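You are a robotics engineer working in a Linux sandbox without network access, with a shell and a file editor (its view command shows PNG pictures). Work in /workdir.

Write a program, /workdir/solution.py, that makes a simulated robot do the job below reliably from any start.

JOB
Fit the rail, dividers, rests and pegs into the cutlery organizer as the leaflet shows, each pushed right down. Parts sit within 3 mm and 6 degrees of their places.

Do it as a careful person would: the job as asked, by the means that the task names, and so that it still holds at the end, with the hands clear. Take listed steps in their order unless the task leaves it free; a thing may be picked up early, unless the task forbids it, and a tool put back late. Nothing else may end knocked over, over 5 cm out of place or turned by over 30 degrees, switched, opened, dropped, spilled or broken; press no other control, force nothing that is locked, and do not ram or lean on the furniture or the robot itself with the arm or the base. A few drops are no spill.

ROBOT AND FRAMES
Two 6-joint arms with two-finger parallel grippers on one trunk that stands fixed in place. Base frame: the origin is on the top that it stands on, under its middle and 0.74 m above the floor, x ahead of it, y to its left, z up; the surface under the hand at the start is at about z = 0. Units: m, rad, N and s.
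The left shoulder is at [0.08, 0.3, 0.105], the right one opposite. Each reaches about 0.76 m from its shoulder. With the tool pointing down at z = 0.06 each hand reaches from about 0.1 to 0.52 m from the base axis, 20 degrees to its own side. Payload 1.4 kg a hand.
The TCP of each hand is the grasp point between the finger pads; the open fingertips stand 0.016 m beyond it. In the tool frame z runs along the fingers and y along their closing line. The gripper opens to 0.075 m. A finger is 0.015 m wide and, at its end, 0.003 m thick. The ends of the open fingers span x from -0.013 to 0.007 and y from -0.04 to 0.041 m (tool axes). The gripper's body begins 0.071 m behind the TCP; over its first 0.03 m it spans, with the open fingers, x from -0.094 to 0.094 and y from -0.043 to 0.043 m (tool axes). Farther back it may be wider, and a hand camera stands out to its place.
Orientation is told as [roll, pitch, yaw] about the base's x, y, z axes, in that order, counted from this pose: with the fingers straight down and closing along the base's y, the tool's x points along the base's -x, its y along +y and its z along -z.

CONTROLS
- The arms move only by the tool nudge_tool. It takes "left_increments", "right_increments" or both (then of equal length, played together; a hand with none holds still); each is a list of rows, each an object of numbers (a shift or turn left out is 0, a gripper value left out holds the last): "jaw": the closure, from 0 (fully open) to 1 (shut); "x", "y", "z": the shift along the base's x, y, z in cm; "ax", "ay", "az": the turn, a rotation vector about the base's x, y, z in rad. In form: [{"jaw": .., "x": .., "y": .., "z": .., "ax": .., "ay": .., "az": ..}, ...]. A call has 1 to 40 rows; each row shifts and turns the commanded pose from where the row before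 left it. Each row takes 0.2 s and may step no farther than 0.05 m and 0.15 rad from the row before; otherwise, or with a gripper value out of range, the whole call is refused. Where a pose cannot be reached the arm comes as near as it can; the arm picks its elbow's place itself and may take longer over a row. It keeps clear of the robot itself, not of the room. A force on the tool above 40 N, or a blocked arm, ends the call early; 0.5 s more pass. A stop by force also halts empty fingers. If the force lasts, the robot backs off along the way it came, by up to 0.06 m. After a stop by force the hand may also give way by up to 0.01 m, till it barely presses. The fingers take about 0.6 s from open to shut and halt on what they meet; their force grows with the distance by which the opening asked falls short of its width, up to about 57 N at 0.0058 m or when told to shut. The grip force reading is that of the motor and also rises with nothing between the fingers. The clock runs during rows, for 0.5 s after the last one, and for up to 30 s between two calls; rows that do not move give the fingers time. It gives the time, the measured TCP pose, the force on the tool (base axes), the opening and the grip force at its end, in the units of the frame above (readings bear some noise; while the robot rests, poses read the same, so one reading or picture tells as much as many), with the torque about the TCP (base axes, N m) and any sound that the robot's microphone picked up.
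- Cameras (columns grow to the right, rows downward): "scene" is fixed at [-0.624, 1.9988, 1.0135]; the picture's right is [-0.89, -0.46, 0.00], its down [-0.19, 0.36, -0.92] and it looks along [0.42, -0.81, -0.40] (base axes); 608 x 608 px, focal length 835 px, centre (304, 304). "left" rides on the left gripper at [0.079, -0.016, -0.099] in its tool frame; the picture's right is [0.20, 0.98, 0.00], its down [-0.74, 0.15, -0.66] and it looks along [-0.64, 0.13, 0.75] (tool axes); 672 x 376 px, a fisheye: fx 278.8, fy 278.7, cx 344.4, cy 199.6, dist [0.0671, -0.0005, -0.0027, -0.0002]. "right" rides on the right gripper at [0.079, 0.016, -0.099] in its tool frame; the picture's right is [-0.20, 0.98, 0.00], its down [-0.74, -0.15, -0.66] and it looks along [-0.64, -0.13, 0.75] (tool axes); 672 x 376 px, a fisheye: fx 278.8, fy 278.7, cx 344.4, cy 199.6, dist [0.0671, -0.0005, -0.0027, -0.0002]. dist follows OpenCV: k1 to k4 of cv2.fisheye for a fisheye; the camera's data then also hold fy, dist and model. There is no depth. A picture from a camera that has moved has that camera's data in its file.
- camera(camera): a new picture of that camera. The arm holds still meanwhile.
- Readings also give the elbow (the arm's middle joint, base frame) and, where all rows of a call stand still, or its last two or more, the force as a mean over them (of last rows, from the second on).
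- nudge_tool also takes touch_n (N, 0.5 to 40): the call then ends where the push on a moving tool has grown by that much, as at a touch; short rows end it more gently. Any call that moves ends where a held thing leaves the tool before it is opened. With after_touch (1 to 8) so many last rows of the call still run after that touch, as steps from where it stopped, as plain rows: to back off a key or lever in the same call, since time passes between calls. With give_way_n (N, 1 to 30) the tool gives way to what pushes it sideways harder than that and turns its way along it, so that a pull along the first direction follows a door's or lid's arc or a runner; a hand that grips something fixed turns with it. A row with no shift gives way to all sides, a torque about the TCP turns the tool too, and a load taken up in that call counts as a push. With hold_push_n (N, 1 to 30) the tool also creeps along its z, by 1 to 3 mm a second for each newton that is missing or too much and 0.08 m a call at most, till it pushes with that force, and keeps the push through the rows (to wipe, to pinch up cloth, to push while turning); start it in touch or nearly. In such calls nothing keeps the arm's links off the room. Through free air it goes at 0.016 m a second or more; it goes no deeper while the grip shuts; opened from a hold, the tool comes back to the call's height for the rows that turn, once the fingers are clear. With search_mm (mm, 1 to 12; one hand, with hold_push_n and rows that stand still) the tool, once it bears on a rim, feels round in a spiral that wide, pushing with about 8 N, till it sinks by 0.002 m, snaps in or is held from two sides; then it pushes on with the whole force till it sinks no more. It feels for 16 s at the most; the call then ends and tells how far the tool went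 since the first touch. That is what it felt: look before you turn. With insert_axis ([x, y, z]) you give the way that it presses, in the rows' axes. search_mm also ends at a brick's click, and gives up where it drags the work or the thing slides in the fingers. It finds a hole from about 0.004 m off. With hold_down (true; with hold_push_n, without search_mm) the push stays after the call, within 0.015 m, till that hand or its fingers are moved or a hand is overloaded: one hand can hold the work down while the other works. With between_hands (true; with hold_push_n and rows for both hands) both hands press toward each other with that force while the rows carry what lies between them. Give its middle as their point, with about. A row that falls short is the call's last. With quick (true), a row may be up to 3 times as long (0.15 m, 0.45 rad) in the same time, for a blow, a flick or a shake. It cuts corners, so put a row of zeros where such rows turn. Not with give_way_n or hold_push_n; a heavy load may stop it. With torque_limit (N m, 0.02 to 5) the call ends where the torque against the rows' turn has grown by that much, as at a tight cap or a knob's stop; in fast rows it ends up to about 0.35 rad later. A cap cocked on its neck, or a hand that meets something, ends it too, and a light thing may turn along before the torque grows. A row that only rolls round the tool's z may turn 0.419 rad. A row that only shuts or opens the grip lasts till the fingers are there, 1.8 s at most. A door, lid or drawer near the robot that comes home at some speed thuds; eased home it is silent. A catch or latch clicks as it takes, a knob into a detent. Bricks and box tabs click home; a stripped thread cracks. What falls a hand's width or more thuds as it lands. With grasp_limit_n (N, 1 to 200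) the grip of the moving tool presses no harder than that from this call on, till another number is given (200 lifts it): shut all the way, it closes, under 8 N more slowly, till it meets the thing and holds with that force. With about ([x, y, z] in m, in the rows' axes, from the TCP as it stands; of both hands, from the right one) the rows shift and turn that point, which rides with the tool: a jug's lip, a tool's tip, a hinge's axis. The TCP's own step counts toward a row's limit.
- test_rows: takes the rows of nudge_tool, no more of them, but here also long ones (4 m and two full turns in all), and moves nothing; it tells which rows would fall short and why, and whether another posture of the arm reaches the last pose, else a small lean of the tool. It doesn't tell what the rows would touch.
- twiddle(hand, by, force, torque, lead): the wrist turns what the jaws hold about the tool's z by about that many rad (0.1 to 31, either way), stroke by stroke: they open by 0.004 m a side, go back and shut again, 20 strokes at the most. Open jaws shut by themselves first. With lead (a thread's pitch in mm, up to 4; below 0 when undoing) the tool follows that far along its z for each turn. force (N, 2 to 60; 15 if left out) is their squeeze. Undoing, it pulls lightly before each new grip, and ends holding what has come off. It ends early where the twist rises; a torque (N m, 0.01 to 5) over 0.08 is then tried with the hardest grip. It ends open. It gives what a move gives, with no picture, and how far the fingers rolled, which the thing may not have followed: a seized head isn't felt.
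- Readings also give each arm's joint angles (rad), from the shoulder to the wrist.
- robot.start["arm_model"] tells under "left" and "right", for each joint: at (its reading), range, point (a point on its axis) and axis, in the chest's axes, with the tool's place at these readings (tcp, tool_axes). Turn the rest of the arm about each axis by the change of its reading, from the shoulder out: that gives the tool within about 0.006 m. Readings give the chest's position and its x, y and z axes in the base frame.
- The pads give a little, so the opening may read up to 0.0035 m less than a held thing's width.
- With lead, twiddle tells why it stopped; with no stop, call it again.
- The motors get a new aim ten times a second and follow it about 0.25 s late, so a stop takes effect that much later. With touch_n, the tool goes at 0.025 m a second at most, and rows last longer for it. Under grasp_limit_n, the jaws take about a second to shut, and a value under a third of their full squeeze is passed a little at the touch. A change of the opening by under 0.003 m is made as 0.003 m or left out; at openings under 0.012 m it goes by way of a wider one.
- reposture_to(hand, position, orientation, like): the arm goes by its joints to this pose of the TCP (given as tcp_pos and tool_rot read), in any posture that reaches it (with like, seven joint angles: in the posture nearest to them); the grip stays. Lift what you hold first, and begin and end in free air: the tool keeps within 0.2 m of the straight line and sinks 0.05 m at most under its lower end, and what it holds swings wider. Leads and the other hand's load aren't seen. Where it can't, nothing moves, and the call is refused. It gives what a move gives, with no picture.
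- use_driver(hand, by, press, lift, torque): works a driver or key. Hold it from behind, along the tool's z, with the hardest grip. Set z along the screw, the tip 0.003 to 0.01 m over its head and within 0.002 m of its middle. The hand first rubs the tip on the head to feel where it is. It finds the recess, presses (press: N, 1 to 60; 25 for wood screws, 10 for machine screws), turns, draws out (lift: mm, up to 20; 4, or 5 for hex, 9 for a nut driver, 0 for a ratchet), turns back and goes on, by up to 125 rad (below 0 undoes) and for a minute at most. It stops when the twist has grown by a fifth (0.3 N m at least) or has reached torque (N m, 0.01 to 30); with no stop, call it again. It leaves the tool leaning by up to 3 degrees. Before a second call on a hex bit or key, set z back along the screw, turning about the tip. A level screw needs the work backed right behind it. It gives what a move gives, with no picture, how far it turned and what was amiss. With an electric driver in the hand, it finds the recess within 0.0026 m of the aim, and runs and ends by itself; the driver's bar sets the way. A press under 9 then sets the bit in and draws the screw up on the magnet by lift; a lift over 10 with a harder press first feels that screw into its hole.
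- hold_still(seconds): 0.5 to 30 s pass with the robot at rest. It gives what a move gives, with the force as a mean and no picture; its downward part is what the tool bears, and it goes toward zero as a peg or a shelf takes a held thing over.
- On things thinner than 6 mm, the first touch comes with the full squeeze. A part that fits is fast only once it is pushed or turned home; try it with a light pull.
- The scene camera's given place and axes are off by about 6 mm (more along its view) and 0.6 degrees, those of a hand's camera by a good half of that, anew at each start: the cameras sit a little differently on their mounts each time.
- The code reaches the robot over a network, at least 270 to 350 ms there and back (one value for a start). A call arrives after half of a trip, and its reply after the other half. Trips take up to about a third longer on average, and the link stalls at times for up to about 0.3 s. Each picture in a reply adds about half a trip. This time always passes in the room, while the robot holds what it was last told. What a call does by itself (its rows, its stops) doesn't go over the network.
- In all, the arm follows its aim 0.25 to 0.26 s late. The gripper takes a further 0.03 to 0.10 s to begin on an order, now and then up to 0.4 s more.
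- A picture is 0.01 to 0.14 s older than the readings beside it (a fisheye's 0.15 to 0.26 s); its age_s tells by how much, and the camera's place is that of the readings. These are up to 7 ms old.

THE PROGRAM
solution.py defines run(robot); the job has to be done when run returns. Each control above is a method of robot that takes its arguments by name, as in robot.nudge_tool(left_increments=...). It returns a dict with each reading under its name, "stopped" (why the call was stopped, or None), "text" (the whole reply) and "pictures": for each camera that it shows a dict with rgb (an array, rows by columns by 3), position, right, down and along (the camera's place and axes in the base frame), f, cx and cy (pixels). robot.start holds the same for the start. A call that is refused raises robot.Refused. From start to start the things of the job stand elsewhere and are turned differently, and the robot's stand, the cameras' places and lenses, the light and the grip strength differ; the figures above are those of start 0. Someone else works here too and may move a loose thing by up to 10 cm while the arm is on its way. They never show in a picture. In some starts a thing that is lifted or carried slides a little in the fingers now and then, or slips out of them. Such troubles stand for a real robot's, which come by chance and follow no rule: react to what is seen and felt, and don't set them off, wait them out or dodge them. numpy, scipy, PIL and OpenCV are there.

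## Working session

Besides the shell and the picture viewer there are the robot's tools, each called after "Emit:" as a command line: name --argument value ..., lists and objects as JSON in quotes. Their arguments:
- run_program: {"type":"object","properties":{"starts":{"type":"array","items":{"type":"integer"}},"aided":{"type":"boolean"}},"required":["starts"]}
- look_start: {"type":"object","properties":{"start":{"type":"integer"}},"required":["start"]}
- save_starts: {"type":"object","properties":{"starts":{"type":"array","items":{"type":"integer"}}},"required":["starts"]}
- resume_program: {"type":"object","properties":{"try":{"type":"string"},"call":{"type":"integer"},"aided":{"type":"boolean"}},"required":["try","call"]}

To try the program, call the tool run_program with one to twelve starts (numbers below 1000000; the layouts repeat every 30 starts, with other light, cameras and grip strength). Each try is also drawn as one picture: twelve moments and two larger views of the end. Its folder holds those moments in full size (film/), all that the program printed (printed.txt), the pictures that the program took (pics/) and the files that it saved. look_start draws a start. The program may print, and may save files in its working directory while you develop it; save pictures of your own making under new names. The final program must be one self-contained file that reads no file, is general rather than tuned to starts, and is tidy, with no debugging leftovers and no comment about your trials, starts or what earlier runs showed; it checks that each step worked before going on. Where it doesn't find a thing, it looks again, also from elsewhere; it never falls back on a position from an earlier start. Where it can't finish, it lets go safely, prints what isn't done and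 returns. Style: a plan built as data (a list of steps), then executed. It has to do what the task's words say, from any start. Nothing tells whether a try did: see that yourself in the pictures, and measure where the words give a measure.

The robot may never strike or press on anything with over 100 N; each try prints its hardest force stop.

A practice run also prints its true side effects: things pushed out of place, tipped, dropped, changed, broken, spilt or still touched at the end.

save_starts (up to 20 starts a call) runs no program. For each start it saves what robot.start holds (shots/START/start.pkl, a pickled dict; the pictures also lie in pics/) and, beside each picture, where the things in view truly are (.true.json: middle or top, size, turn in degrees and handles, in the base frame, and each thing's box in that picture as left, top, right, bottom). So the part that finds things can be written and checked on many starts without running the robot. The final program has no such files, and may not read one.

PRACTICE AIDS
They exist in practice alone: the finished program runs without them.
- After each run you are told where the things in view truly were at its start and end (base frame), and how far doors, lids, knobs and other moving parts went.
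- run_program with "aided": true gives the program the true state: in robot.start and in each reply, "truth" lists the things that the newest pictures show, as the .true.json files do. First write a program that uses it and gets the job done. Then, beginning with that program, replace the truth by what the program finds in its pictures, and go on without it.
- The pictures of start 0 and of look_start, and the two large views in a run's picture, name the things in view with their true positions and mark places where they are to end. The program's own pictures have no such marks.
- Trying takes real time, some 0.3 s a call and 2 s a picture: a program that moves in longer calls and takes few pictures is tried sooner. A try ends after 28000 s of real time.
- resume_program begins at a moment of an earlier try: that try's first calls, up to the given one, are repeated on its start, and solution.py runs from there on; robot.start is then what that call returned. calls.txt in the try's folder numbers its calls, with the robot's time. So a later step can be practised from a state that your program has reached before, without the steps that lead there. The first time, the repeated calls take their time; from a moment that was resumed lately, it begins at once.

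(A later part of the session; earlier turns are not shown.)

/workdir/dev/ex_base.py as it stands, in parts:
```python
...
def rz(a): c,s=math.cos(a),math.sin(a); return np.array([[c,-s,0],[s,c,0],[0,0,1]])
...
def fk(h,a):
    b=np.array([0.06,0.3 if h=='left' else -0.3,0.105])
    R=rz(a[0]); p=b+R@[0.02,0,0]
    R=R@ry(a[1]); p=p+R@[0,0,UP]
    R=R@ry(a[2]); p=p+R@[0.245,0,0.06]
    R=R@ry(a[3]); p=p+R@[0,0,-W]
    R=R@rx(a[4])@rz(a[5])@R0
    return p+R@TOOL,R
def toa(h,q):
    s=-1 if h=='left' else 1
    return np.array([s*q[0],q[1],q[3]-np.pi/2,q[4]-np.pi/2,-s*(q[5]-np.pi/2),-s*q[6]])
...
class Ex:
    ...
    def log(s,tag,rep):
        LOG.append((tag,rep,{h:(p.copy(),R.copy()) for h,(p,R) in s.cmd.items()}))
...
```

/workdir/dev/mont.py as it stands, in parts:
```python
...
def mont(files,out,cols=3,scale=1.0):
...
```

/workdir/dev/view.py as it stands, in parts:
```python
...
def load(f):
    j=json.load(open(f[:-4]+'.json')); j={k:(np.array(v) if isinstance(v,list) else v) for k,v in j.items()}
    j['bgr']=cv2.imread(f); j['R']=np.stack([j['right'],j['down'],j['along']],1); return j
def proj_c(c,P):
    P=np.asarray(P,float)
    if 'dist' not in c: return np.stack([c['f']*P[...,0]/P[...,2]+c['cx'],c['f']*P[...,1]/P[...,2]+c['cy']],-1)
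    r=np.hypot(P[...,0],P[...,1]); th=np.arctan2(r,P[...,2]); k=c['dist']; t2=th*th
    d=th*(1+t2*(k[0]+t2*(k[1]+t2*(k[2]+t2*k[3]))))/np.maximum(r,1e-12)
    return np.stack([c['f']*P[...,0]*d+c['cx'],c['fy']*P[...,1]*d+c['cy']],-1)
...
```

View /workdir/pics/a.png

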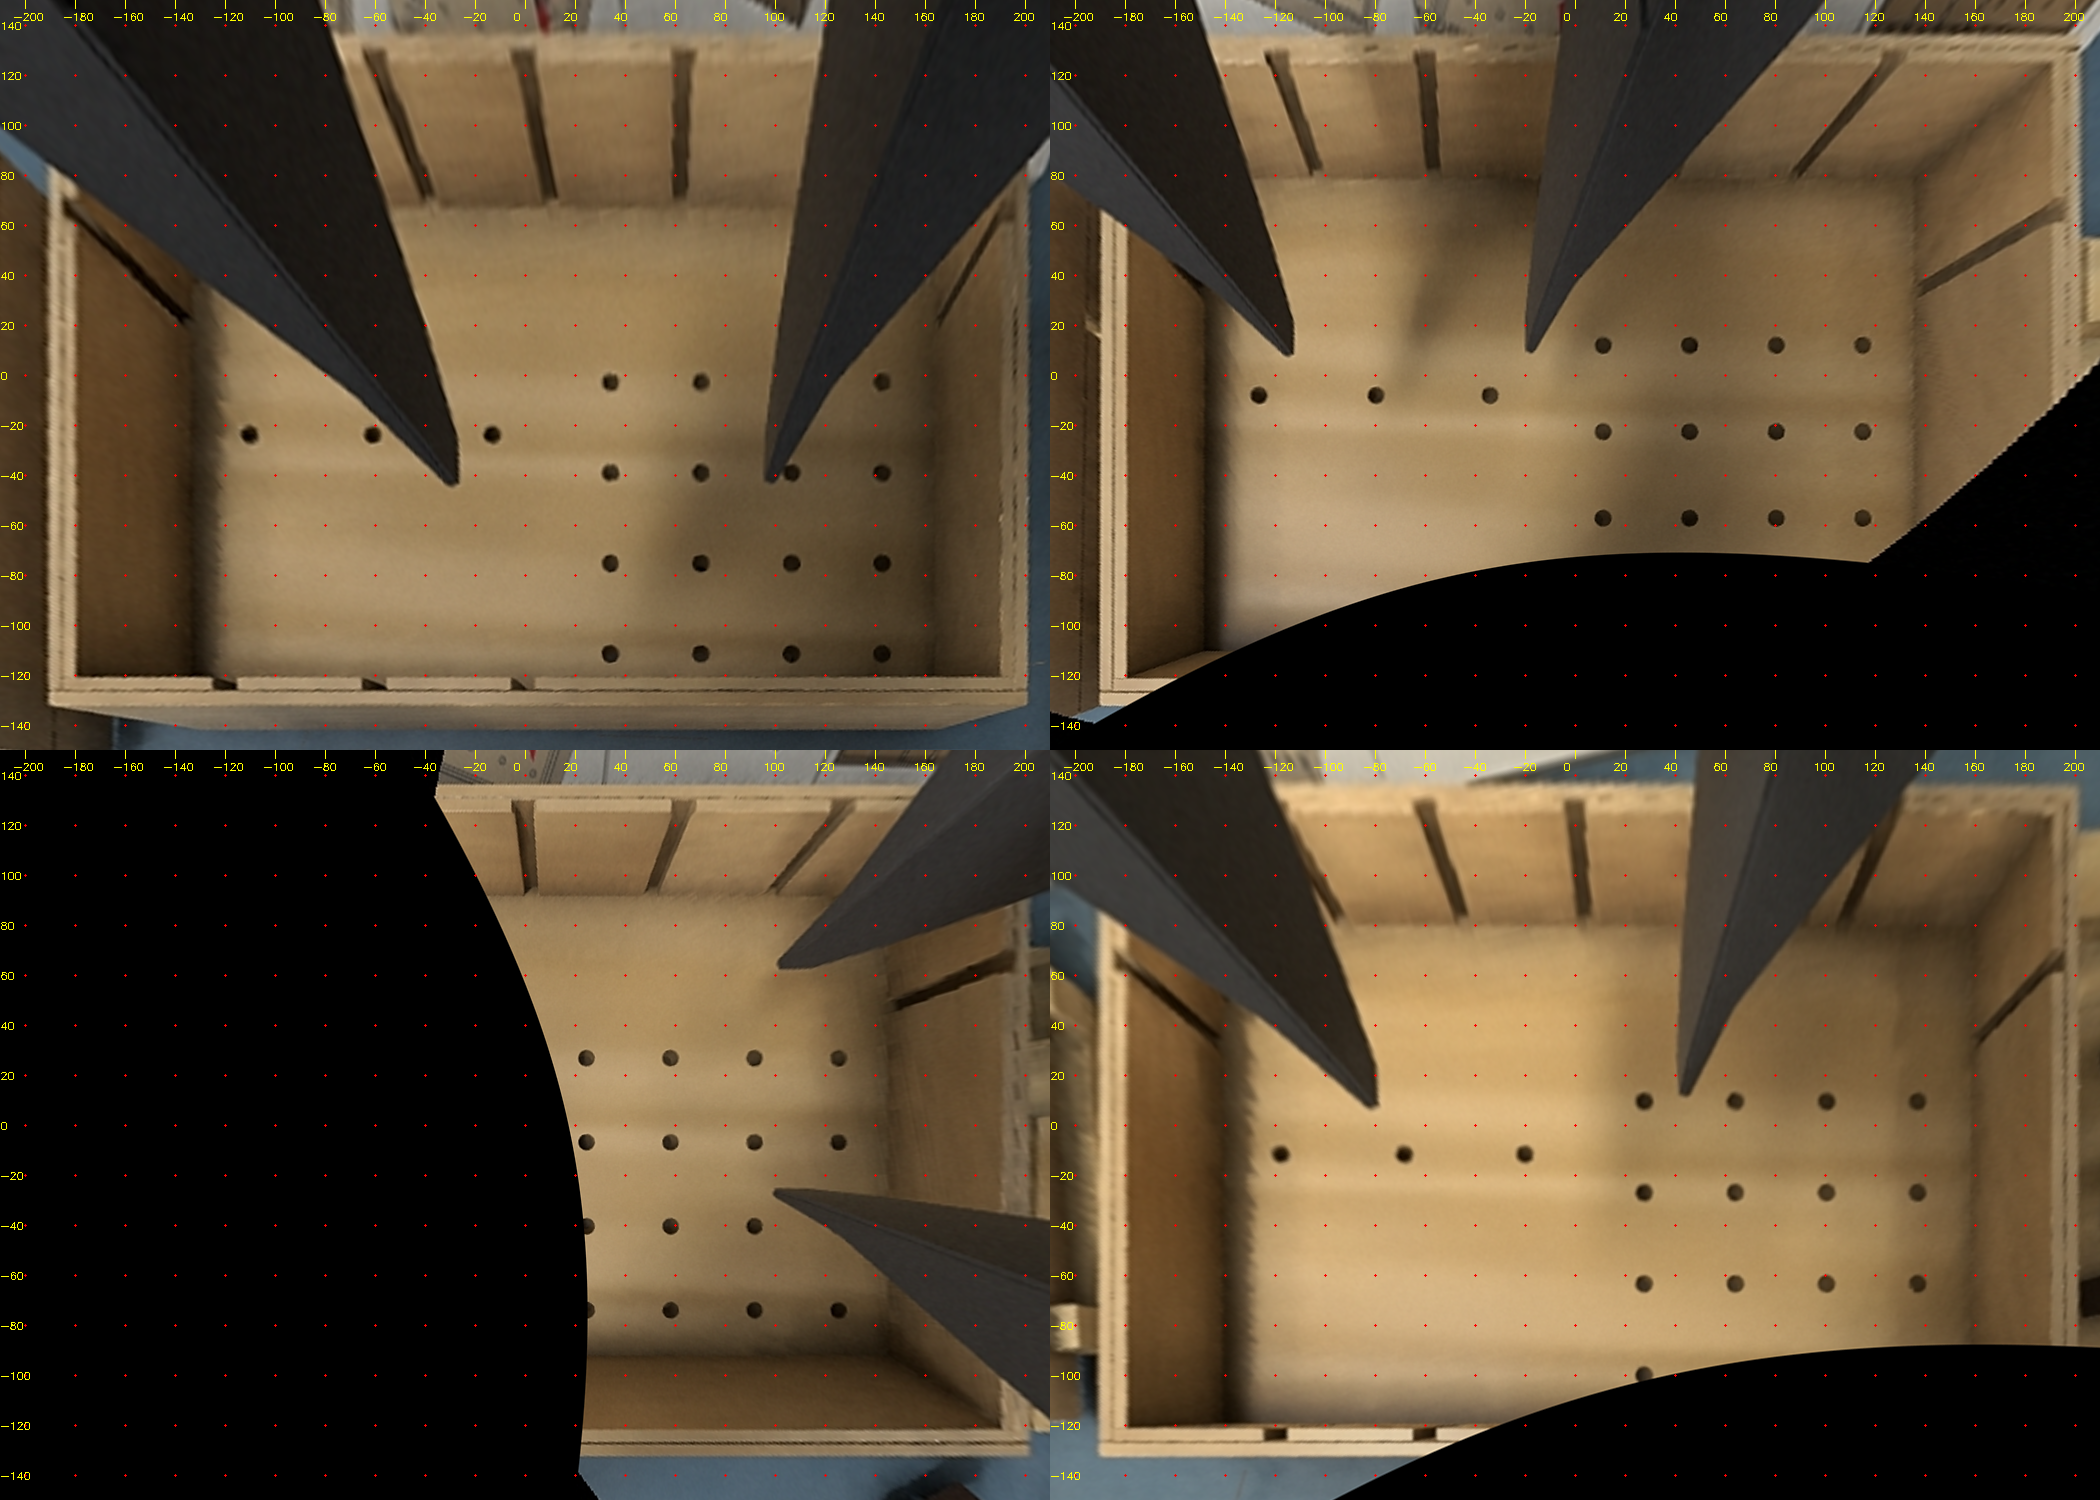

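```bash
cd /workdir; cat > dev/edge.py <<'EOF'
from view import *
from scipy.spatial.transform import Rotation as Rot
def seg(a,b,step=0.004,trim=0.002):
    a=np.array(a,float);b=np.array(b,float);L=np.linalg.norm(b-a)
    return a,b
def hidden(X,eye,boxes,eps=3e-4):
    lo=boxes[:,0]+eps;hi=boxes[:,1]-eps
    d=eye-X; d=np.where(abs(d)<1e-9,1e-9,d)
    t0=(lo[None]-X[:,None])/d[:,None];t1=(hi[None]-X[:,None])/d[:,None]
    a=np.minimum(t0,t1).max(2);b=np.maximum(t0,t1).min(2)
    return ((a<b)&(b>0)&(a<1)).any(1)
def fmask(c):
    im=cv2.GaussianBlur(c['bgr'],(0,0),1).astype(np.float32); mx=im.max(2);mn=im.min(2)
    m=((mx-mn<0.22*mx+4)&(mx<110))|(mx<12)
    m=cv2.morphologyEx(m.astype(np.uint8),cv2.MORPH_OPEN,np.ones((5,5)))
    n,lab=cv2.connectedComponents(m); keep=np.isin(lab,[l for l in {lab[372,330],lab[3,3],lab[3,668],lab[372,3],lab[372,668]} if l])
    return cv2.dilate(keep.astype(np.uint8),np.ones((9,9)))
def measure(c,uv,n,rng):
    if 'f32' not in c: c['f32']=c['bgr'].astype(np.float32)
    s=np.arange(-rng-1,rng+1.01,0.25); t=np.stack([-n[:,1],n[:,0]],1)
    prof=0
    for k in (-1.5,-0.5,0.5,1.5):
        m=(uv[:,None]+s[None,:,None]*n[:,None]+k*t[:,None]).astype(np.float32)
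        prof=prof+cv2.remap(c['f32'],m[...,0],m[...,1],cv2.INTER_CUBIC)/4
    g=np.linalg.norm(prof[:,6:]-prof[:,:-6],axis=2); s=s[3:-3]
    i=g[:,1:-1].argmax(1)+1; r=np.arange(len(g)); a,b,cc=g[r,i-1],g[r,i],g[r,i+1]
    ok=(b>=a)&(b>=cc)&(b>12)
    return s[i]+0.25*0.5*(a-cc)/np.minimum(a-2*b+cc,-1e-6),b,ok
def samples(segs,ns=None,step=0.004):
    X=[];T=[];N=[];I=[]
    for k,(a,b) in enumerate(segs):
        a=np.array(a,float);b=np.array(b,float);L=np.linalg.norm(b-a)
        n=ns[k] if ns else max(1,int(L/step)); N.append(n)
        f=(np.arange(n)+0.5)/n; X.append(a+f[:,None]*(b-a)); T.append(np.tile((b-a)/L,(n,1))); I.append(np.full(n,k))
    return np.vstack(X),np.vstack(T),N,np.concatenate(I)
def circles(C,r,n=12):
    a=np.arange(n)*2*np.pi/n; e=np.stack([np.cos(a),np.sin(a),0*a],1); t=np.stack([-np.sin(a),np.cos(a),0*a],1)
    return (np.array(C)[:,None]+r*e).reshape(-1,3),np.tile(t,(len(C),1))
def observe(c,R,t,X,T,boxes,rng):
    P=(X-t)@R; uv=proj_c(c,P); d=proj_c(c,P+1e-4*T@R)-uv; L=np.linalg.norm(d,axis=1); d/=L[:,None]; n=np.stack([-d[:,1],d[:,0]],1)
    if 'mask' not in c: c['mask']=fmask(c)
    ok=(uv[:,0]>4)&(uv[:,0]<667)&(uv[:,1]>4)&(uv[:,1]<371)&(P[:,2]>0.01)
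    ok[ok]&=c['mask'][uv[ok,1].astype(int),uv[ok,0].astype(int)]==0
    if len(boxes): ok[ok]&=~hidden(X[ok],t,boxes)
    idx=np.nonzero(ok)[0]
    if not len(idx): return idx,uv[idx],n[idx]
    s,b,k=measure(c,uv[idx],n[idx],rng)
    return idx[k],(uv[idx]+s[:,None]*n[idx])[k],n[idx][k]
EOF
cat > dev/geo2.py <<'EOF'
import sys; sys.path.insert(0,'dev')
from edge import *; from mont import mont
from scipy.optimize import least_squares
from scipy.sparse import lil_matrix
import pickle
np.set_printoptions(precision=4,suppress=True,linewidth=150)
G=dict(pu=44,pv=44,u0=22.8,v0=35,vr=9.5,r0=-34.5,r1=-93.2,r2=-151.9,rad=4.2,fl=16,a=180.5,b=120.5,s0=-122.3,s1=-62.3,s2=-3.5,s3=56.8,s4=117,sw=3.7,vs=60.5,sd=5,B=131)
K=list(G)
def model(x,ns=None):
    g={k:v/1000 for k,v in zip(K,x)}; g=type('g',(),g); H=0.059;A=0.191;B=g.B
    C=[[g.u0+g.pu*i,g.v0-g.pv*j,g.fl] for j in range(4) for i in range(4)]+[[r,g.vr,g.fl] for r in (g.r0,g.r1,g.r2)]
    S=[];bx=[[[-A,-B,0],[A,B,g.fl]]]
    for s in(-1,1):
        S+=[([-A,s*B,H],[A,s*B,H]),([s*A,-B,H],[s*A,B,H]),([-A,s*B,0],[A,s*B,0]),([s*A,-B,0],[s*A,B,0])][:2]
        bx+=[sorted([[-A,s*(g.b+g.sd),0],[A,s*B,H]],key=lambda p:p[0]),[[s*A,-B,0],[s*(g.a+g.sd),B,H]]]
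        sl=[g.s0,g.s1,g.s2,g.s3,g.s4][:5 if s>0 else 3]
        e=[-g.a]+[v+d for v in sl for d in(-g.sw,g.sw)]+[g.a]
        for p,q in zip(e[::2],e[1::2]):
            S.append(([p,s*g.b,H],[q,s*g.b,H])); bx.append([[p,s*g.b,0],[q,s*B,H]])
        for p in e[1:-1]: S.append(([p,s*g.b,g.fl+0.003],[p,s*g.b,H-0.003]))
        e=[-g.b,g.vs-g.sw,g.vs+g.sw,g.b]
        for p,q in zip(e[::2],e[1::2]):
            S.append(([s*g.a,p,H],[s*g.a,q,H])); bx.append([[s*g.a,p,0],[s*A,q,H]])
        for p in e[1:-1]: S.append(([s*g.a,p,g.fl+0.003],[s*g.a,p,H-0.003]))
    X,T,ns,_=samples(S,ns,0.005); X2,T2=circles(C,g.rad)
    bx=np.array(bx); bx=np.stack([bx.min(1),bx.max(1)],1)
    return np.vstack([X,X2]),np.vstack([T,T2]),bx,ns
P=pickle.load(open('dev/poses1.pkl','rb'))
F=[f for f in P if not any(k in f for k in('26/pics/000','055','058'))]
C=[load(f) for f in F]
poses=[(P[f][0],(P[f][1]-[0.0055,0.002,0.015])/1.0235+[0,0,0.016]) for f in F]
x=np.array([G[k] for k in K],float); ns=model(x)[3]
for rng in (4,3,2,1.5,1.5):
    X,T,bx,_=model(x,ns); O=[observe(c,R,t,X,T,bx,rng) for c,(R,t) in zip(C,poses)]
    def res(z):
        X=model(z[:len(K)],ns)[0]; out=[]
        for k,(c,(R,t),(i,uv,n)) in enumerate(zip(C,poses,O)):
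            y=z[len(K)+6*k:][:6]/1000
            out.append(((proj_c(c,(X[i]-t-y[3:])@(Rot.from_rotvec(y[:3]).as_matrix()@R))-uv)*n).sum(1))
        return np.concatenate(out+[(z[:len(K)]-x)*0.1])
    s=least_squares(res,np.r_[x,np.zeros(6*len(F))],loss='cauchy',f_scale=0.3,max_nfev=12)
    x=s.x[:len(K)]
    poses=[(Rot.from_rotvec(y[:3]).as_matrix()@R,t+y[3:]) for (R,t),y in zip(poses,s.x[len(K):].reshape(-1,6)/1000)]
    print(rng,np.median(abs(s.fun)),{k:round(float(v),2) for k,v in zip(K,x)})
pickle.dump(dict(zip(F,poses)),open('dev/poses2.pkl','wb'))
EOF
time python3 dev/geo2.py
```

```text
4 0.1622072737028576 {'pu': 43.99, 'pv': 43.98, 'u0': 22.83, 'v0': 35.53, 'vr': 9.99, 'r0': -34.68, 'r1': -92.78, 'r2': -152.41, 'rad': 4.07, 'fl': 15.35, 'a': 180.46, 'b': 120.09, 's0': -121.53, 's1': -64.64, 's2': -5.5, 's3': 55.95, 's4': 118.27, 'sw': 3.78, 'vs': 62.07, 'sd': 5.0, 'B': 130.88}
3 0.12788694166720016 {'pu': 44.0, 'pv': 44.0, 'u0': 22.76, 'v0': 35.55, 'vr': 10.01, 'r0': -34.73, 'r1': -92.78, 'r2': -152.44, 'rad': 4.08, 'fl': 15.35, 'a': 180.47, 'b': 120.14, 's0': -121.72, 's1': -63.68, 's2': -5.73, 's3': 56.13, 's4': 118.07, 'sw': 3.61, 'vs': 61.99, 'sd': 5.0, 'B': 130.92}
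2 0.12310977974727519 {'pu': 44.01, 'pv': 44.02, 'u0': 22.74, 'v0': 35.58, 'vr': 10.05, 'r0': -34.75, 'r1': -92.8, 'r2': -152.47, 'rad': 4.08, 'fl': 15.31, 'a': 180.48, 'b': 120.14, 's0': -121.7, 's1': -63.69, 's2': -5.73, 's3': 56.13, 's4': 118.07, 'sw': 3.61, 'vs': 62.0, 'sd': 5.0, 'B': 130.93}
1.5 0.12139082336711185 {'pu': 44.01, 'pv': 44.02, 'u0': 22.75, 'v0': 35.59, 'vr': 10.05, 'r0': -34.75, 'r1': -92.8, 'r2': -152.47, 'rad': 4.08, 'fl': 15.31, 'a': 180.48, 'b': 120.14, 's0': -121.7, 's1': -63.68, 's2': -5.73, 's3': 56.14, 's4': 118.08, 'sw': 3.61, 'vs': 62.0, 'sd': 5.0, 'B': 130.93}
1.5 0.12139122229277494 {'pu': 44.01, 'pv': 44.02, 'u0': 22.75, 'v0': 35.59, 'vr': 10.05, 'r0': -34.75, 'r1': -92.8, 'r2': -152.47, 'rad': 4.08, 'fl': 15.31, 'a': 180.48, 'b': 120.14, 's0': -121.7, 's1': -63.68, 's2': -5.73, 's3': 56.13, 's4': 118.08, 'sw': 3.61, 'vs': 62.0, 'sd': 5.0, 'B': 130.93}
real	0m10.253s
user	0m16.467s
sys	0m0.212s
```

```bash
cd /workdir; cat > dev/cal1.py <<'EOF'
import sys; sys.path.insert(0,'dev')
from edge import *; from ex_base import *
from scipy.optimize import least_squares
np.set_printoptions(precision=2,suppress=True,linewidth=170)
P=pickle.load(open('dev/poses2.pkl','rb'))
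def shots(run):
    L=pickle.load(open(f'runs/{run}/log.pkl','rb')); out=[]
    import glob
    fs=sorted(f for f in glob.glob(f'runs/{run}/pics/*.png') if '/000_' not in f); k=0
    for tag,r,cmd in L:
        if tag!='pic': last=r
        else:
            h=list(r['pictures'])[0]; out.append((fs[k],h,last,r['pictures'][h])); k+=1
    return out
def campose(h,a,x,M):
    p,R=fk(h,a+x[:6]); Rm=Rot.from_rotvec(x[6:9]).as_matrix()@M[0]
    return R@Rm,p+R@(M[1]+x[9:12])
def nominal(h):
    s=1 if h=='left' else -1
    R=np.array([[s*0.2022,0.9793,0],[-0.7383,s*0.1525,-0.657],[-0.6434,s*0.1328,0.7539]]).T
    U,_,V=np.linalg.svd(R); return U@V,np.array([0.0792,-s*0.0163,-0.099])
if __name__=='__main__':
  X={}
  for run,cen,yaw in (('005_start26',[0.331,0.18,0],-89),('005_start9',[0.279,0.29,0],-95)):
    S=[s for s in shots(run) if s[0] in P]; M=nominal('left')
    def res(x):
        Rt=rz(np.radians(yaw)+x[12]); out=[]
        for f,h,r,c in S:
            R,t=campose(h,toa(h,r[h+'_joint angles']),x,M)
            out.append(np.r_[Rot.from_matrix(Rt@P[f][0]@R.T).as_rotvec()*57.3/0.3,(Rt@P[f][1]+cen-t)*1000])
        return np.r_[np.ravel(out),x[:6]/0.05,x[6:9]/0.006,x[9:12]/0.003,x[12]/0.005]
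    s=least_squares(res,np.zeros(13)); X[run]=s.x
    print(np.degrees(s.x[:9]),s.x[9:12]*1000)
    for (f,h,r,c),e in zip(S,s.fun[:6*len(S)].reshape(-1,6)): print(f[-12:],e[:3]*0.3,e[3:],toa(h,r[h+'_joint angles']))
  pickle.dump(X,open('dev/cal1.pkl','wb'))
EOF
python3 dev/cal1.py
```

```text
[-1.56 -2.29  2.69 -2.89  0.17  1.52  0.55 -0.56 -0.08] [0.15 1.94 0.03]
019_left.png [ 0.25  0.09 -0.  ] [-2.4  -0.94  2.48] [-0.52  0.08 -0.14 -0.21  0.16  0.5 ]
021_left.png [-0.11 -0.15 -0.04] [-0.47  0.29  0.7 ] [-0.44  0.29 -0.14 -0.15  0.    0.45]
023_left.png [-0.19 -0.05  0.15] [-0.41 -2.34  3.24] [-0.57  0.02  0.17 -0.19  0.    0.57]
026_left.png [-0.19 -0.23  0.13] [ 0.54  0.39 -4.19] [-0.65  0.59 -0.4  -0.11 -0.05  0.64]
028_left.png [-0.4  -0.24  0.18] [0.49 4.54 0.85] [-0.15  0.28  0.07 -0.24 -0.02  0.15]
030_left.png [-0.28 -0.3  -0.08] [-1.43  4.75 -0.46] [-0.13  0.45 -0.16 -0.28 -0.    0.14]
033_left.png [-0.21 -0.05 -0.2 ] [-2.29  2.23 -4.9 ] [-0.58  0.8  -0.72 -0.08 -0.01  0.58]
038_left.png [ 0.24 -0.47  0.13] [-2.74  0.82 -1.69] [-0.7   0.43 -0.12 -0.3   0.   -0.87]
040_left.png [ 0.34 -0.48 -0.1 ] [-5.91 -5.18  1.45] [-1.05  0.05  0.34 -0.39 -0.   -0.53]
043_left.png [-0.18 -0.09  0.02] [ 0.29 -0.13  1.53] [-0.49  0.18  0.07 -0.26  0.    0.48]
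[-1.19 -0.86 -0.84  0.76  1.78 -0.64  0.28 -0.06  0.03] [ 1.51 -0.91 -0.18]
021_left.png [-0.12  0.01 -0.01] [-0.43 -0.04  0.46] [ 0.    0.15  0.03 -0.19  0.    0.  ]
023_left.png [-0.12  0.05  0.04] [-0.06  0.24  1.08] [-0.   -0.15  0.33 -0.19  0.    0.  ]
025_left.png [ 0.2  -0.36 -0.03] [-0.15 -0.83 -0.56] [-0.29  0.31  0.02 -0.23 -0.02  0.29]
028_left.png [-0.52 -0.19  0.1 ] [-0.68  1.59 -1.07] [ 0.3   0.31  0.01 -0.22  0.03 -0.29]
035_left.png [ 0.35 -0.1   0.  ] [-0.31 -0.85 -1.05] [-0.59  0.31  0.03 -0.34 -0.   -0.97]
037_left.png [0.03 0.06 0.14] [-0.56  0.5  -0.49] [-0.31  0.15  0.22 -0.37  0.   -1.25]
039_left.png [ 0.14 -0.31 -0.09] [-0.56 -1.3   1.42] [-0.58 -0.39  0.71 -0.32 -0.   -0.99]
042_left.png [ 0.   -0.07 -0.15] [-0.7   0.36  0.25] [-0.    0.04  0.23 -0.28 -0.   -0.01]
```

```bash
cd /workdir; cat > dev/geo3.py <<'EOF'
import sys; sys.path.insert(0,'dev')
from cal1 import *; from mont import mont
X=pickle.load(open('dev/cal1.pkl','rb'))
def fit(c,R,t,X,T,bx,rngs=(12,8,5,3,2,1.5)):
    R0_,t0=R,t; y=np.zeros(6)
    for rng in rngs:
        i,uv,n=observe(c,R,t,X,T,bx,rng)
        def res(y):
            return np.r_[((proj_c(c,(X[i]-t0-y[3:])@(Rot.from_rotvec(y[:3]).as_matrix()@R0_))-uv)*n).sum(1),y[:3]/0.03,y[3:]/0.01]
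        s=least_squares(res,y,loss='cauchy',f_scale=rng/5,x_scale=0.001); y=s.x
        R,t=Rot.from_rotvec(y[:3]).as_matrix()@R0_,t0+y[3:]
    print(len(i),np.median(abs(s.fun)).round(2),np.degrees(y[:3]),y[3:]*1000)
    return R,t
def boxedges(lo,hi,top_only=False):
    x0,y0,z0=lo;x1,y1,z1=hi
    S=[([x0,y,z1],[x1,y,z1]) for y in(y0,y1)]+[([x,y0,z1],[x,y1,z1]) for x in(x0,x1)]
    if not top_only: S+=[([x,y,z0],[x,y,z1]) for x in(x0,x1) for y in(y0,y1)]
    return S
def draw(c,R,t,X,bx,k=2):
    im=cv2.resize(c['bgr'],None,fx=k,fy=k,interpolation=cv2.INTER_CUBIC); X=X[~hidden(X,t,bx)]
    for u,v in (proj_c(c,(X-t)@R)+0.5)*k-0.5: 
        if abs(u)<5000 and abs(v)<5000: cv2.circle(im,(int(round(u)),int(round(v))),1,(0,255,0),-1)
    return im
if __name__=='__main__':
    run='005_start26'; y0=0.15; out={}
    bx=np.array([[[0.176,0.377,0.006],[0.544,0.383,0.05]]]+[[[0.181,y-0.003,0.006],[0.429,y+0.003,0.05]] for y in(0.26,0.3,0.34)])
    Xs,T,_,_=samples(sum((boxedges(*b) for b in bx),[])); ims=[]
    for f,h,r,c in shots(run):
        if f[-12:-9] in('050','052','055','058','060','048'):
            c=load(f); R,t=campose(h,toa(h,r[h+'_joint angles']),X[run],nominal(h)); t=t-[0,y0,0]
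            R,t=fit(c,R,t,Xs,T,bx); out[f]=(R,t); ims.append(draw(c,R,t,Xs,bx,1.5))
    mont(ims,'pics/a.png',2); pickle.dump(out,open('dev/poses3.pkl','wb'))
EOF
python3 dev/geo3.py
```

```text
327 0.12 [-1.27 -1.    0.71] [ 0.11  3.36 13.63]
270 0.52 [ 11.79 -12.49 -11.7 ] [-88.62 -25.07 -25.92]
159 0.74 [20.13 -2.81 -2.69] [-17.98 -48.55 -26.5 ]
349 0.27 [-0.09 -0.29  0.9 ] [58.63  9.25  0.4 ]
458 0.42 [-5.03  0.67  1.22] [-8.98 17.39 16.82]
113 0.53 [-7.2  -2.96  2.84] [-25.91  18.25   0.07]
```

View /workdir/pics/a.png

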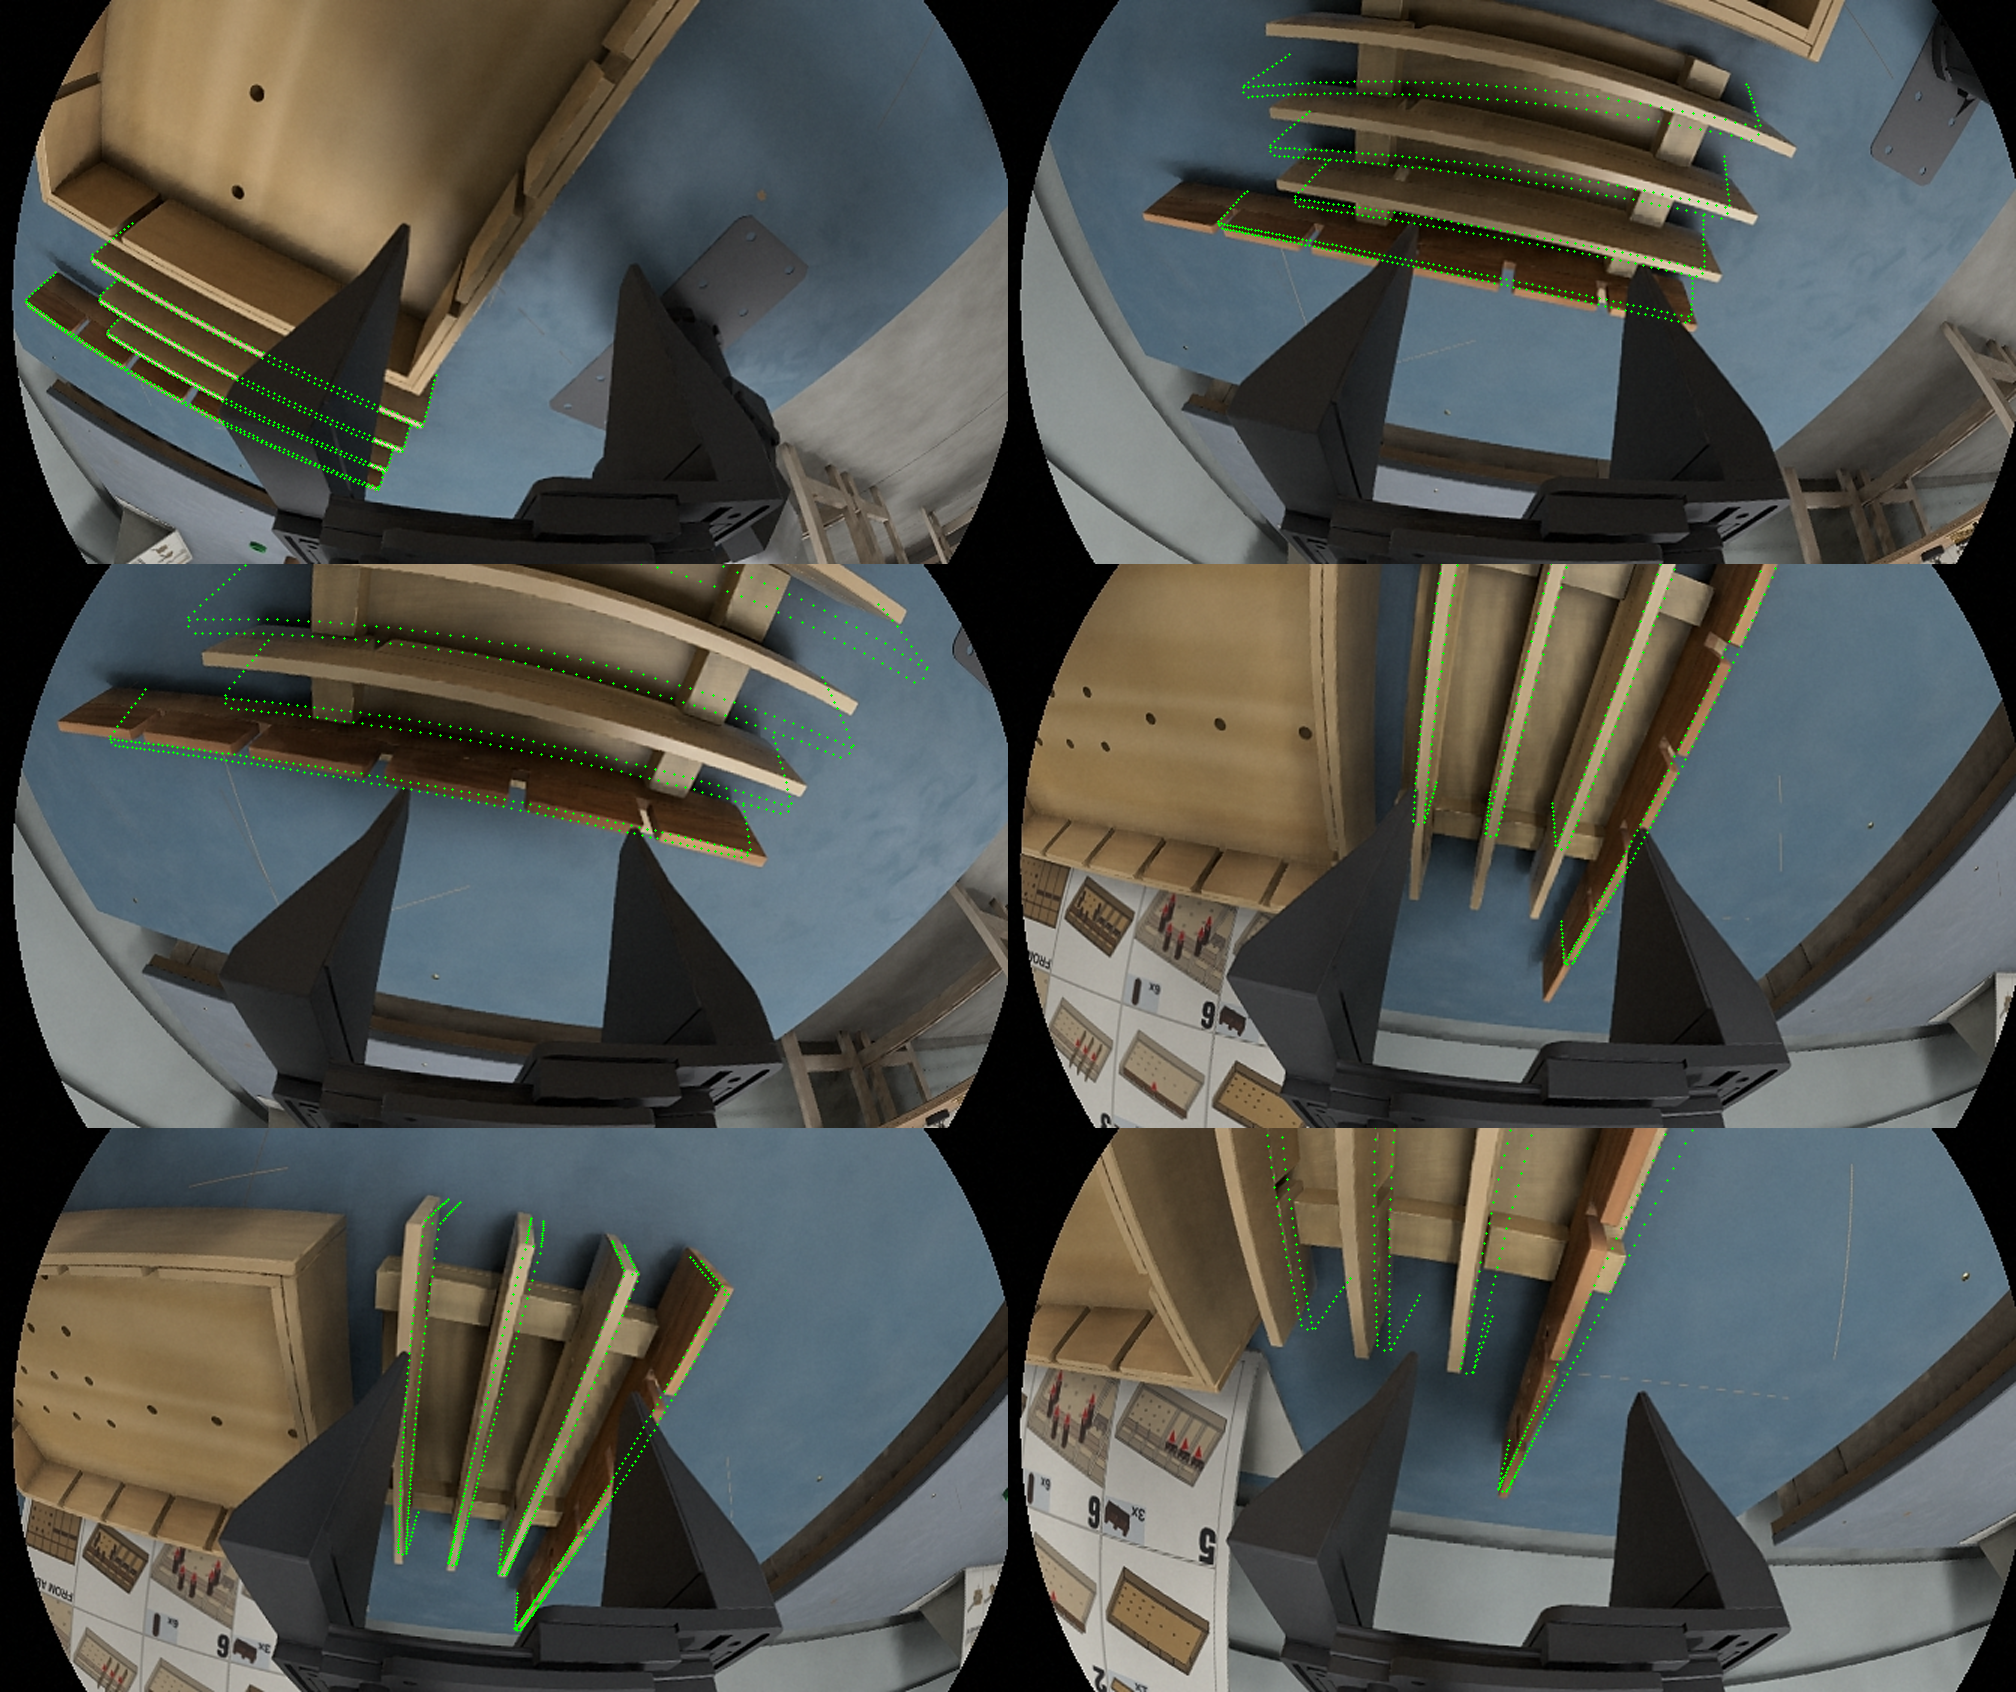

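```bash
cd /workdir; cat > dev/fing1.py <<'EOF'
import sys; sys.path.insert(0,'dev')
from view import *; from mont import mont
ims=[]
for h in('left','right'):
    A=np.array([cv2.imread(f'shots/{s}/pics/000_{h}.png') for s in range(30)])
    ims.append(np.clip(np.median(A,0)*1.6,0,255).astype(np.uint8)[120:,120:560])
for f in ('005_start26/pics/070','005_start26/pics/075','005_start26/pics/077','005_start26/pics/079'):
    ims.append(np.clip(255*(cv2.imread(f'runs/{f}_right.png')/200.)**0.6,0,255).astype(np.uint8)[120:,120:560])
mont(ims,'pics/a.png',2,2.2)
EOF
python3 dev/fing1.py
```

```text
(no output)
```

View /workdir/pics/a.png

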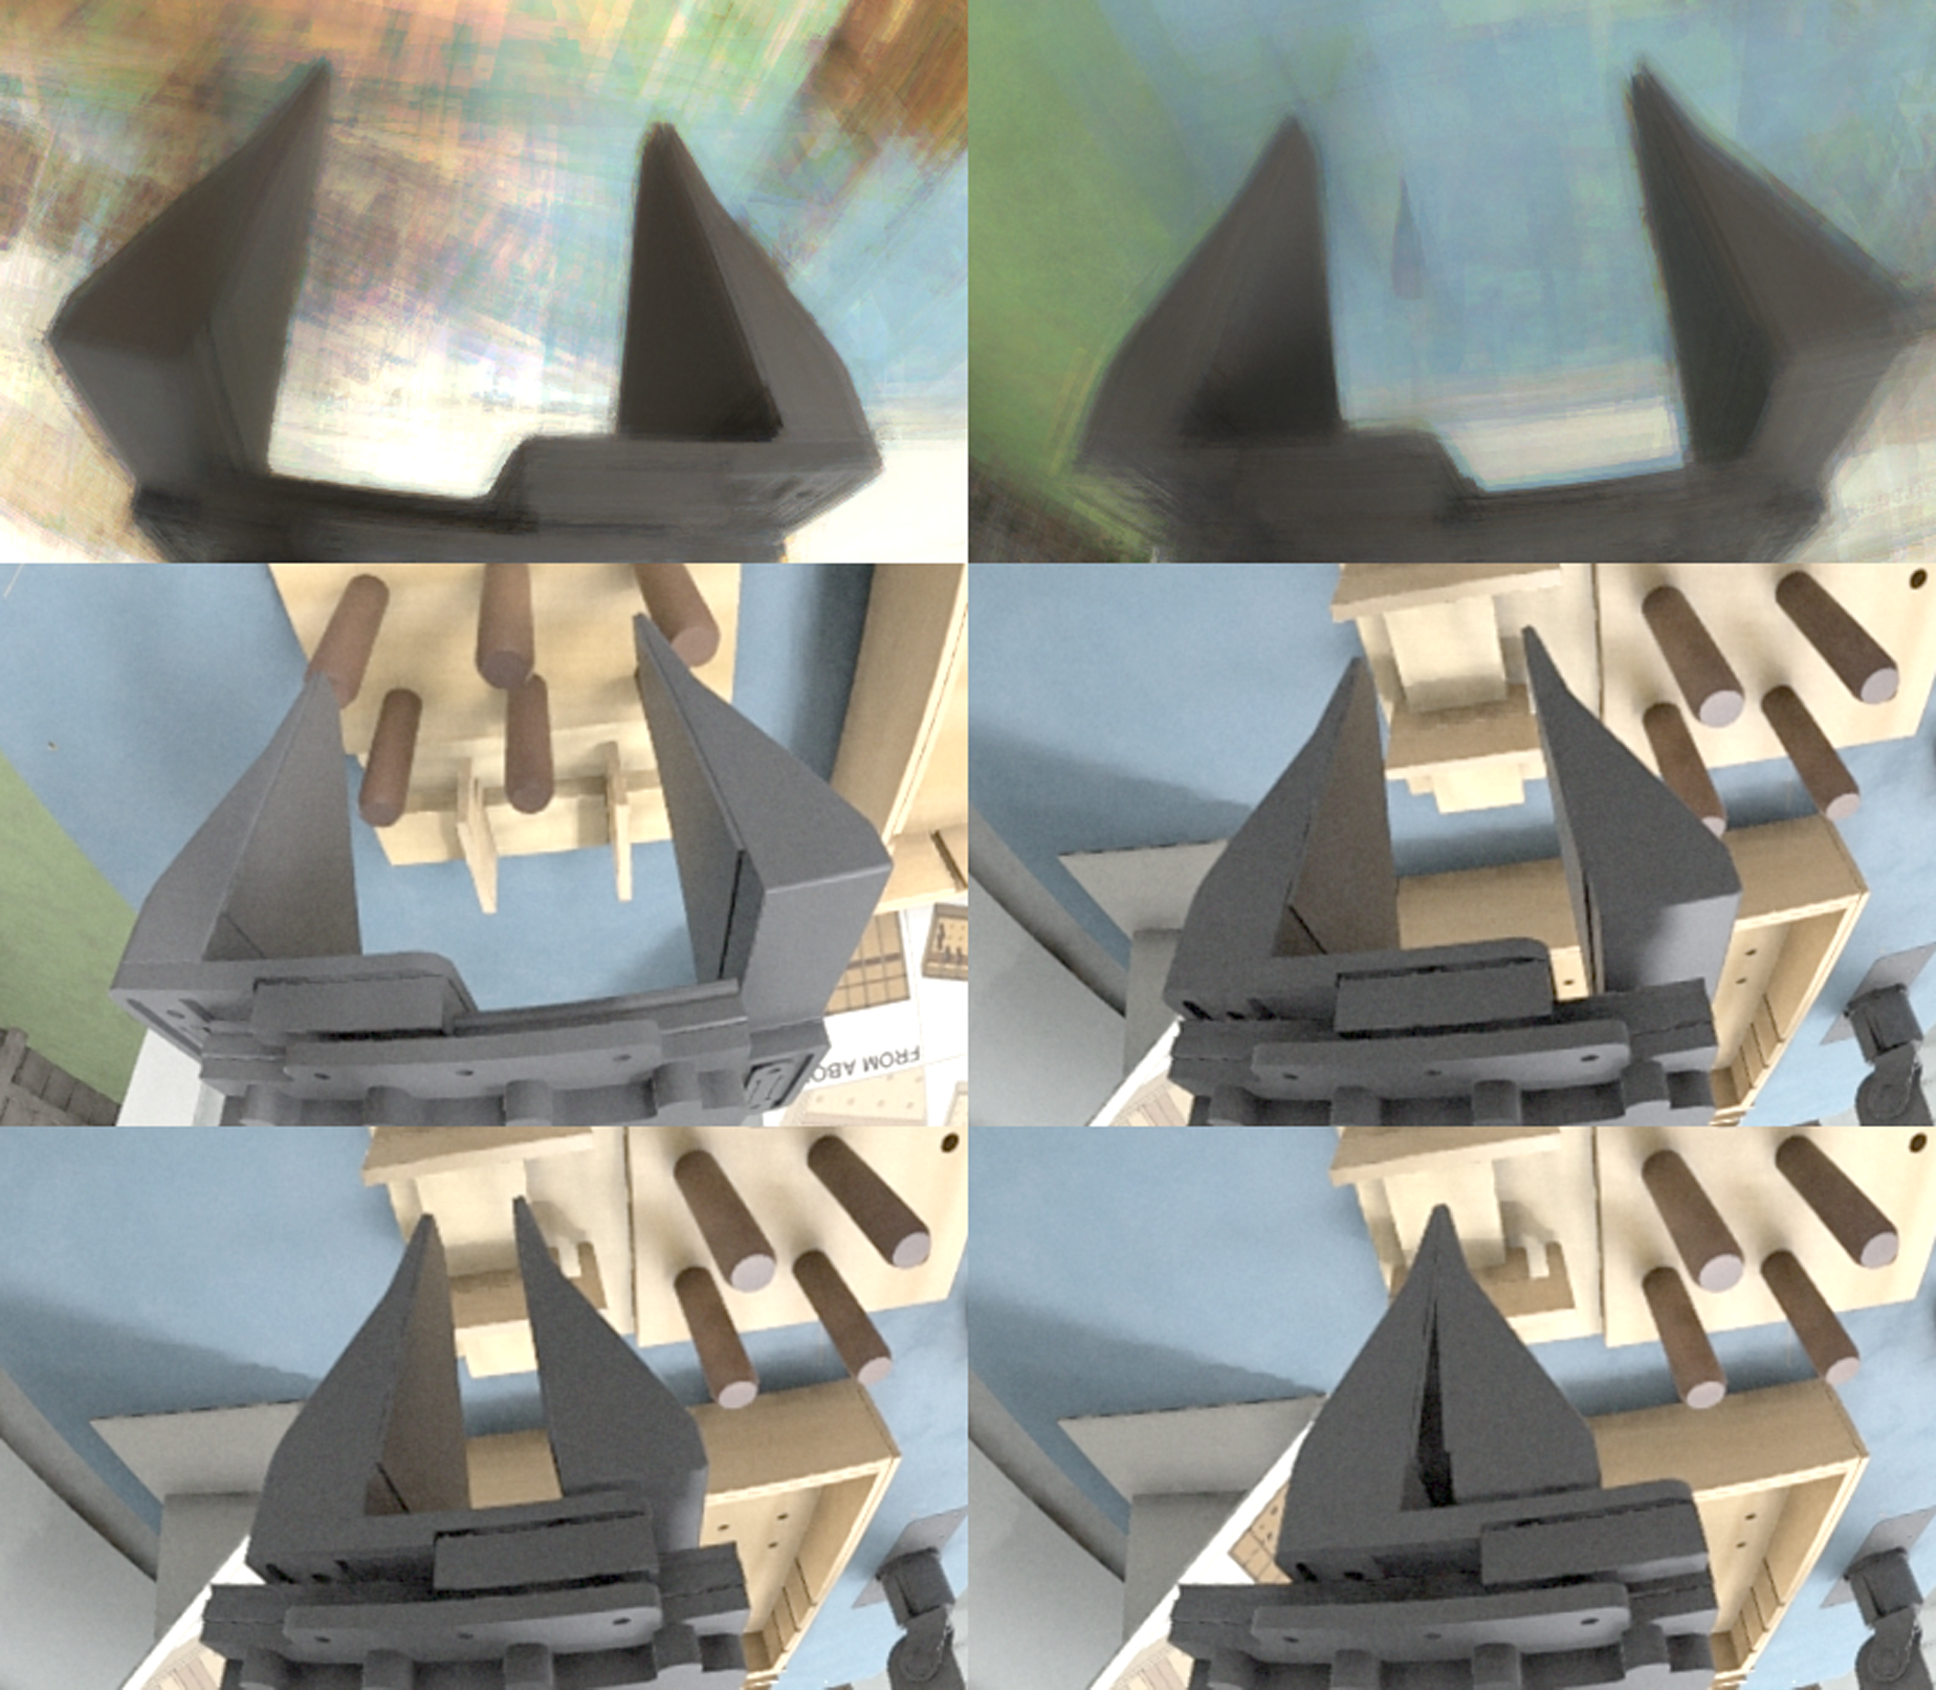

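```bash
cd /workdir; cat > dev/fing2.py <<'EOF'
import sys; sys.path.insert(0,'dev')
from cal1 import *
c=load('runs/005_start26/pics/070_right.png'); R,t=nominal('right')
org={75:(0,563),38:(968,563),19:(0,1126),0:(968,1126)}
def tri(s,pts):
    def res(x): return np.ravel([proj_c(c,(x+[0,s*w/2000,0]-t)@R)-(120+(np.array(p)-org[w])/2.2) for w,p in pts.items()])
    r=least_squares(res,[0,0,-0.02]); print(s,r.x*1000,r.fun)
tri(-1,{75:(320,678),38:(1358,658),19:(428,1214),0:(1438,1207)})
tri(1,{75:(638,616),38:(1528,627),19:(519,1197),0:(1444,1206)})
tri(-1,{75:(150,892),38:(1200,890),19:(278,1460),0:(1300,1490)})
tri(-1,{75:(110,990),38:(1165,995),19:(250,1560),0:(1275,1570)})
tri(1,{75:(870,820),38:(1728,842),19:(695,1415),0:(1590,1425)})
tri(1,{75:(890,865),38:(1742,888),19:(707,1465),0:(1598,1485)})
tri(1,{75:(765,890),38:(1645,905),19:(615,1478)})
tri(-1,{75:(342,720),38:(1377,703),19:(446,1260)})
tri(1,{75:(690,690),38:(1567,692),19:(553,1265),0:(1472,1275)})
tri(-1,{75:(205,958),38:(1272,955),19:(365,1512),0:(1402,1510)})
tri(-1,{75:(360,952),38:(1400,947),19:(468,1506)})
tri(-1,{75:(445,955),38:(1540,940),19:(648,1495),0:(1688,1482)})
EOF
python3 dev/fing2.py
```

```text
-1 [ 6.19 -4.48 20.31] [-0.6  -1.98  0.25  0.75  0.63  0.63 -0.33  0.53]
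1 [ 5.83 -2.68 21.67] [ 0.39 -0.38 -0.52  0.44 -0.5   0.4   0.65 -0.47]
-1 [  2.88 -27.1  -42.79] [  0.52   7.52   0.04   6.25   0.4    1.53  -1.26 -14.  ]
-1 [  5.97 -25.71 -62.64] [-0.19  2.59  0.2   1.49 -0.17  0.68 -0.08 -4.26]
1 [  7.61  20.74 -46.46] [ 1.38 -0.15 -1.8  -0.2  -1.42  0.14  1.92  0.19]
1 [  7.04  20.53 -54.82] [ 1.71  0.97 -1.35  1.76 -1.72  0.75  1.64 -3.47]
1 [-19.43  10.01 -38.06] [ 1.1  -0.03 -3.03  0.57  1.97 -0.55]
-1 [-8.61 -4.35 21.6 ] [-0.31 -1.54  0.23  0.8   0.06  0.69]
1 [ 3.04  3.   -2.24] [-0.13 -3.25 -0.04  2.26 -0.46  1.08  0.66 -0.09]
-1 [  7.53  -7.22 -56.4 ] [-1.02  0.02  1.23 -0.3   0.89  0.81 -1.17 -0.53]
-1 [-48.16  -6.62 -23.53] [ 0.18  0.01 -0.52 -0.13  0.34  0.12]
-1 [  6.28  31.55 -57.23] [-1.16 -0.14  2.2   0.25 -0.14 -0.5  -0.97  0.39]
```

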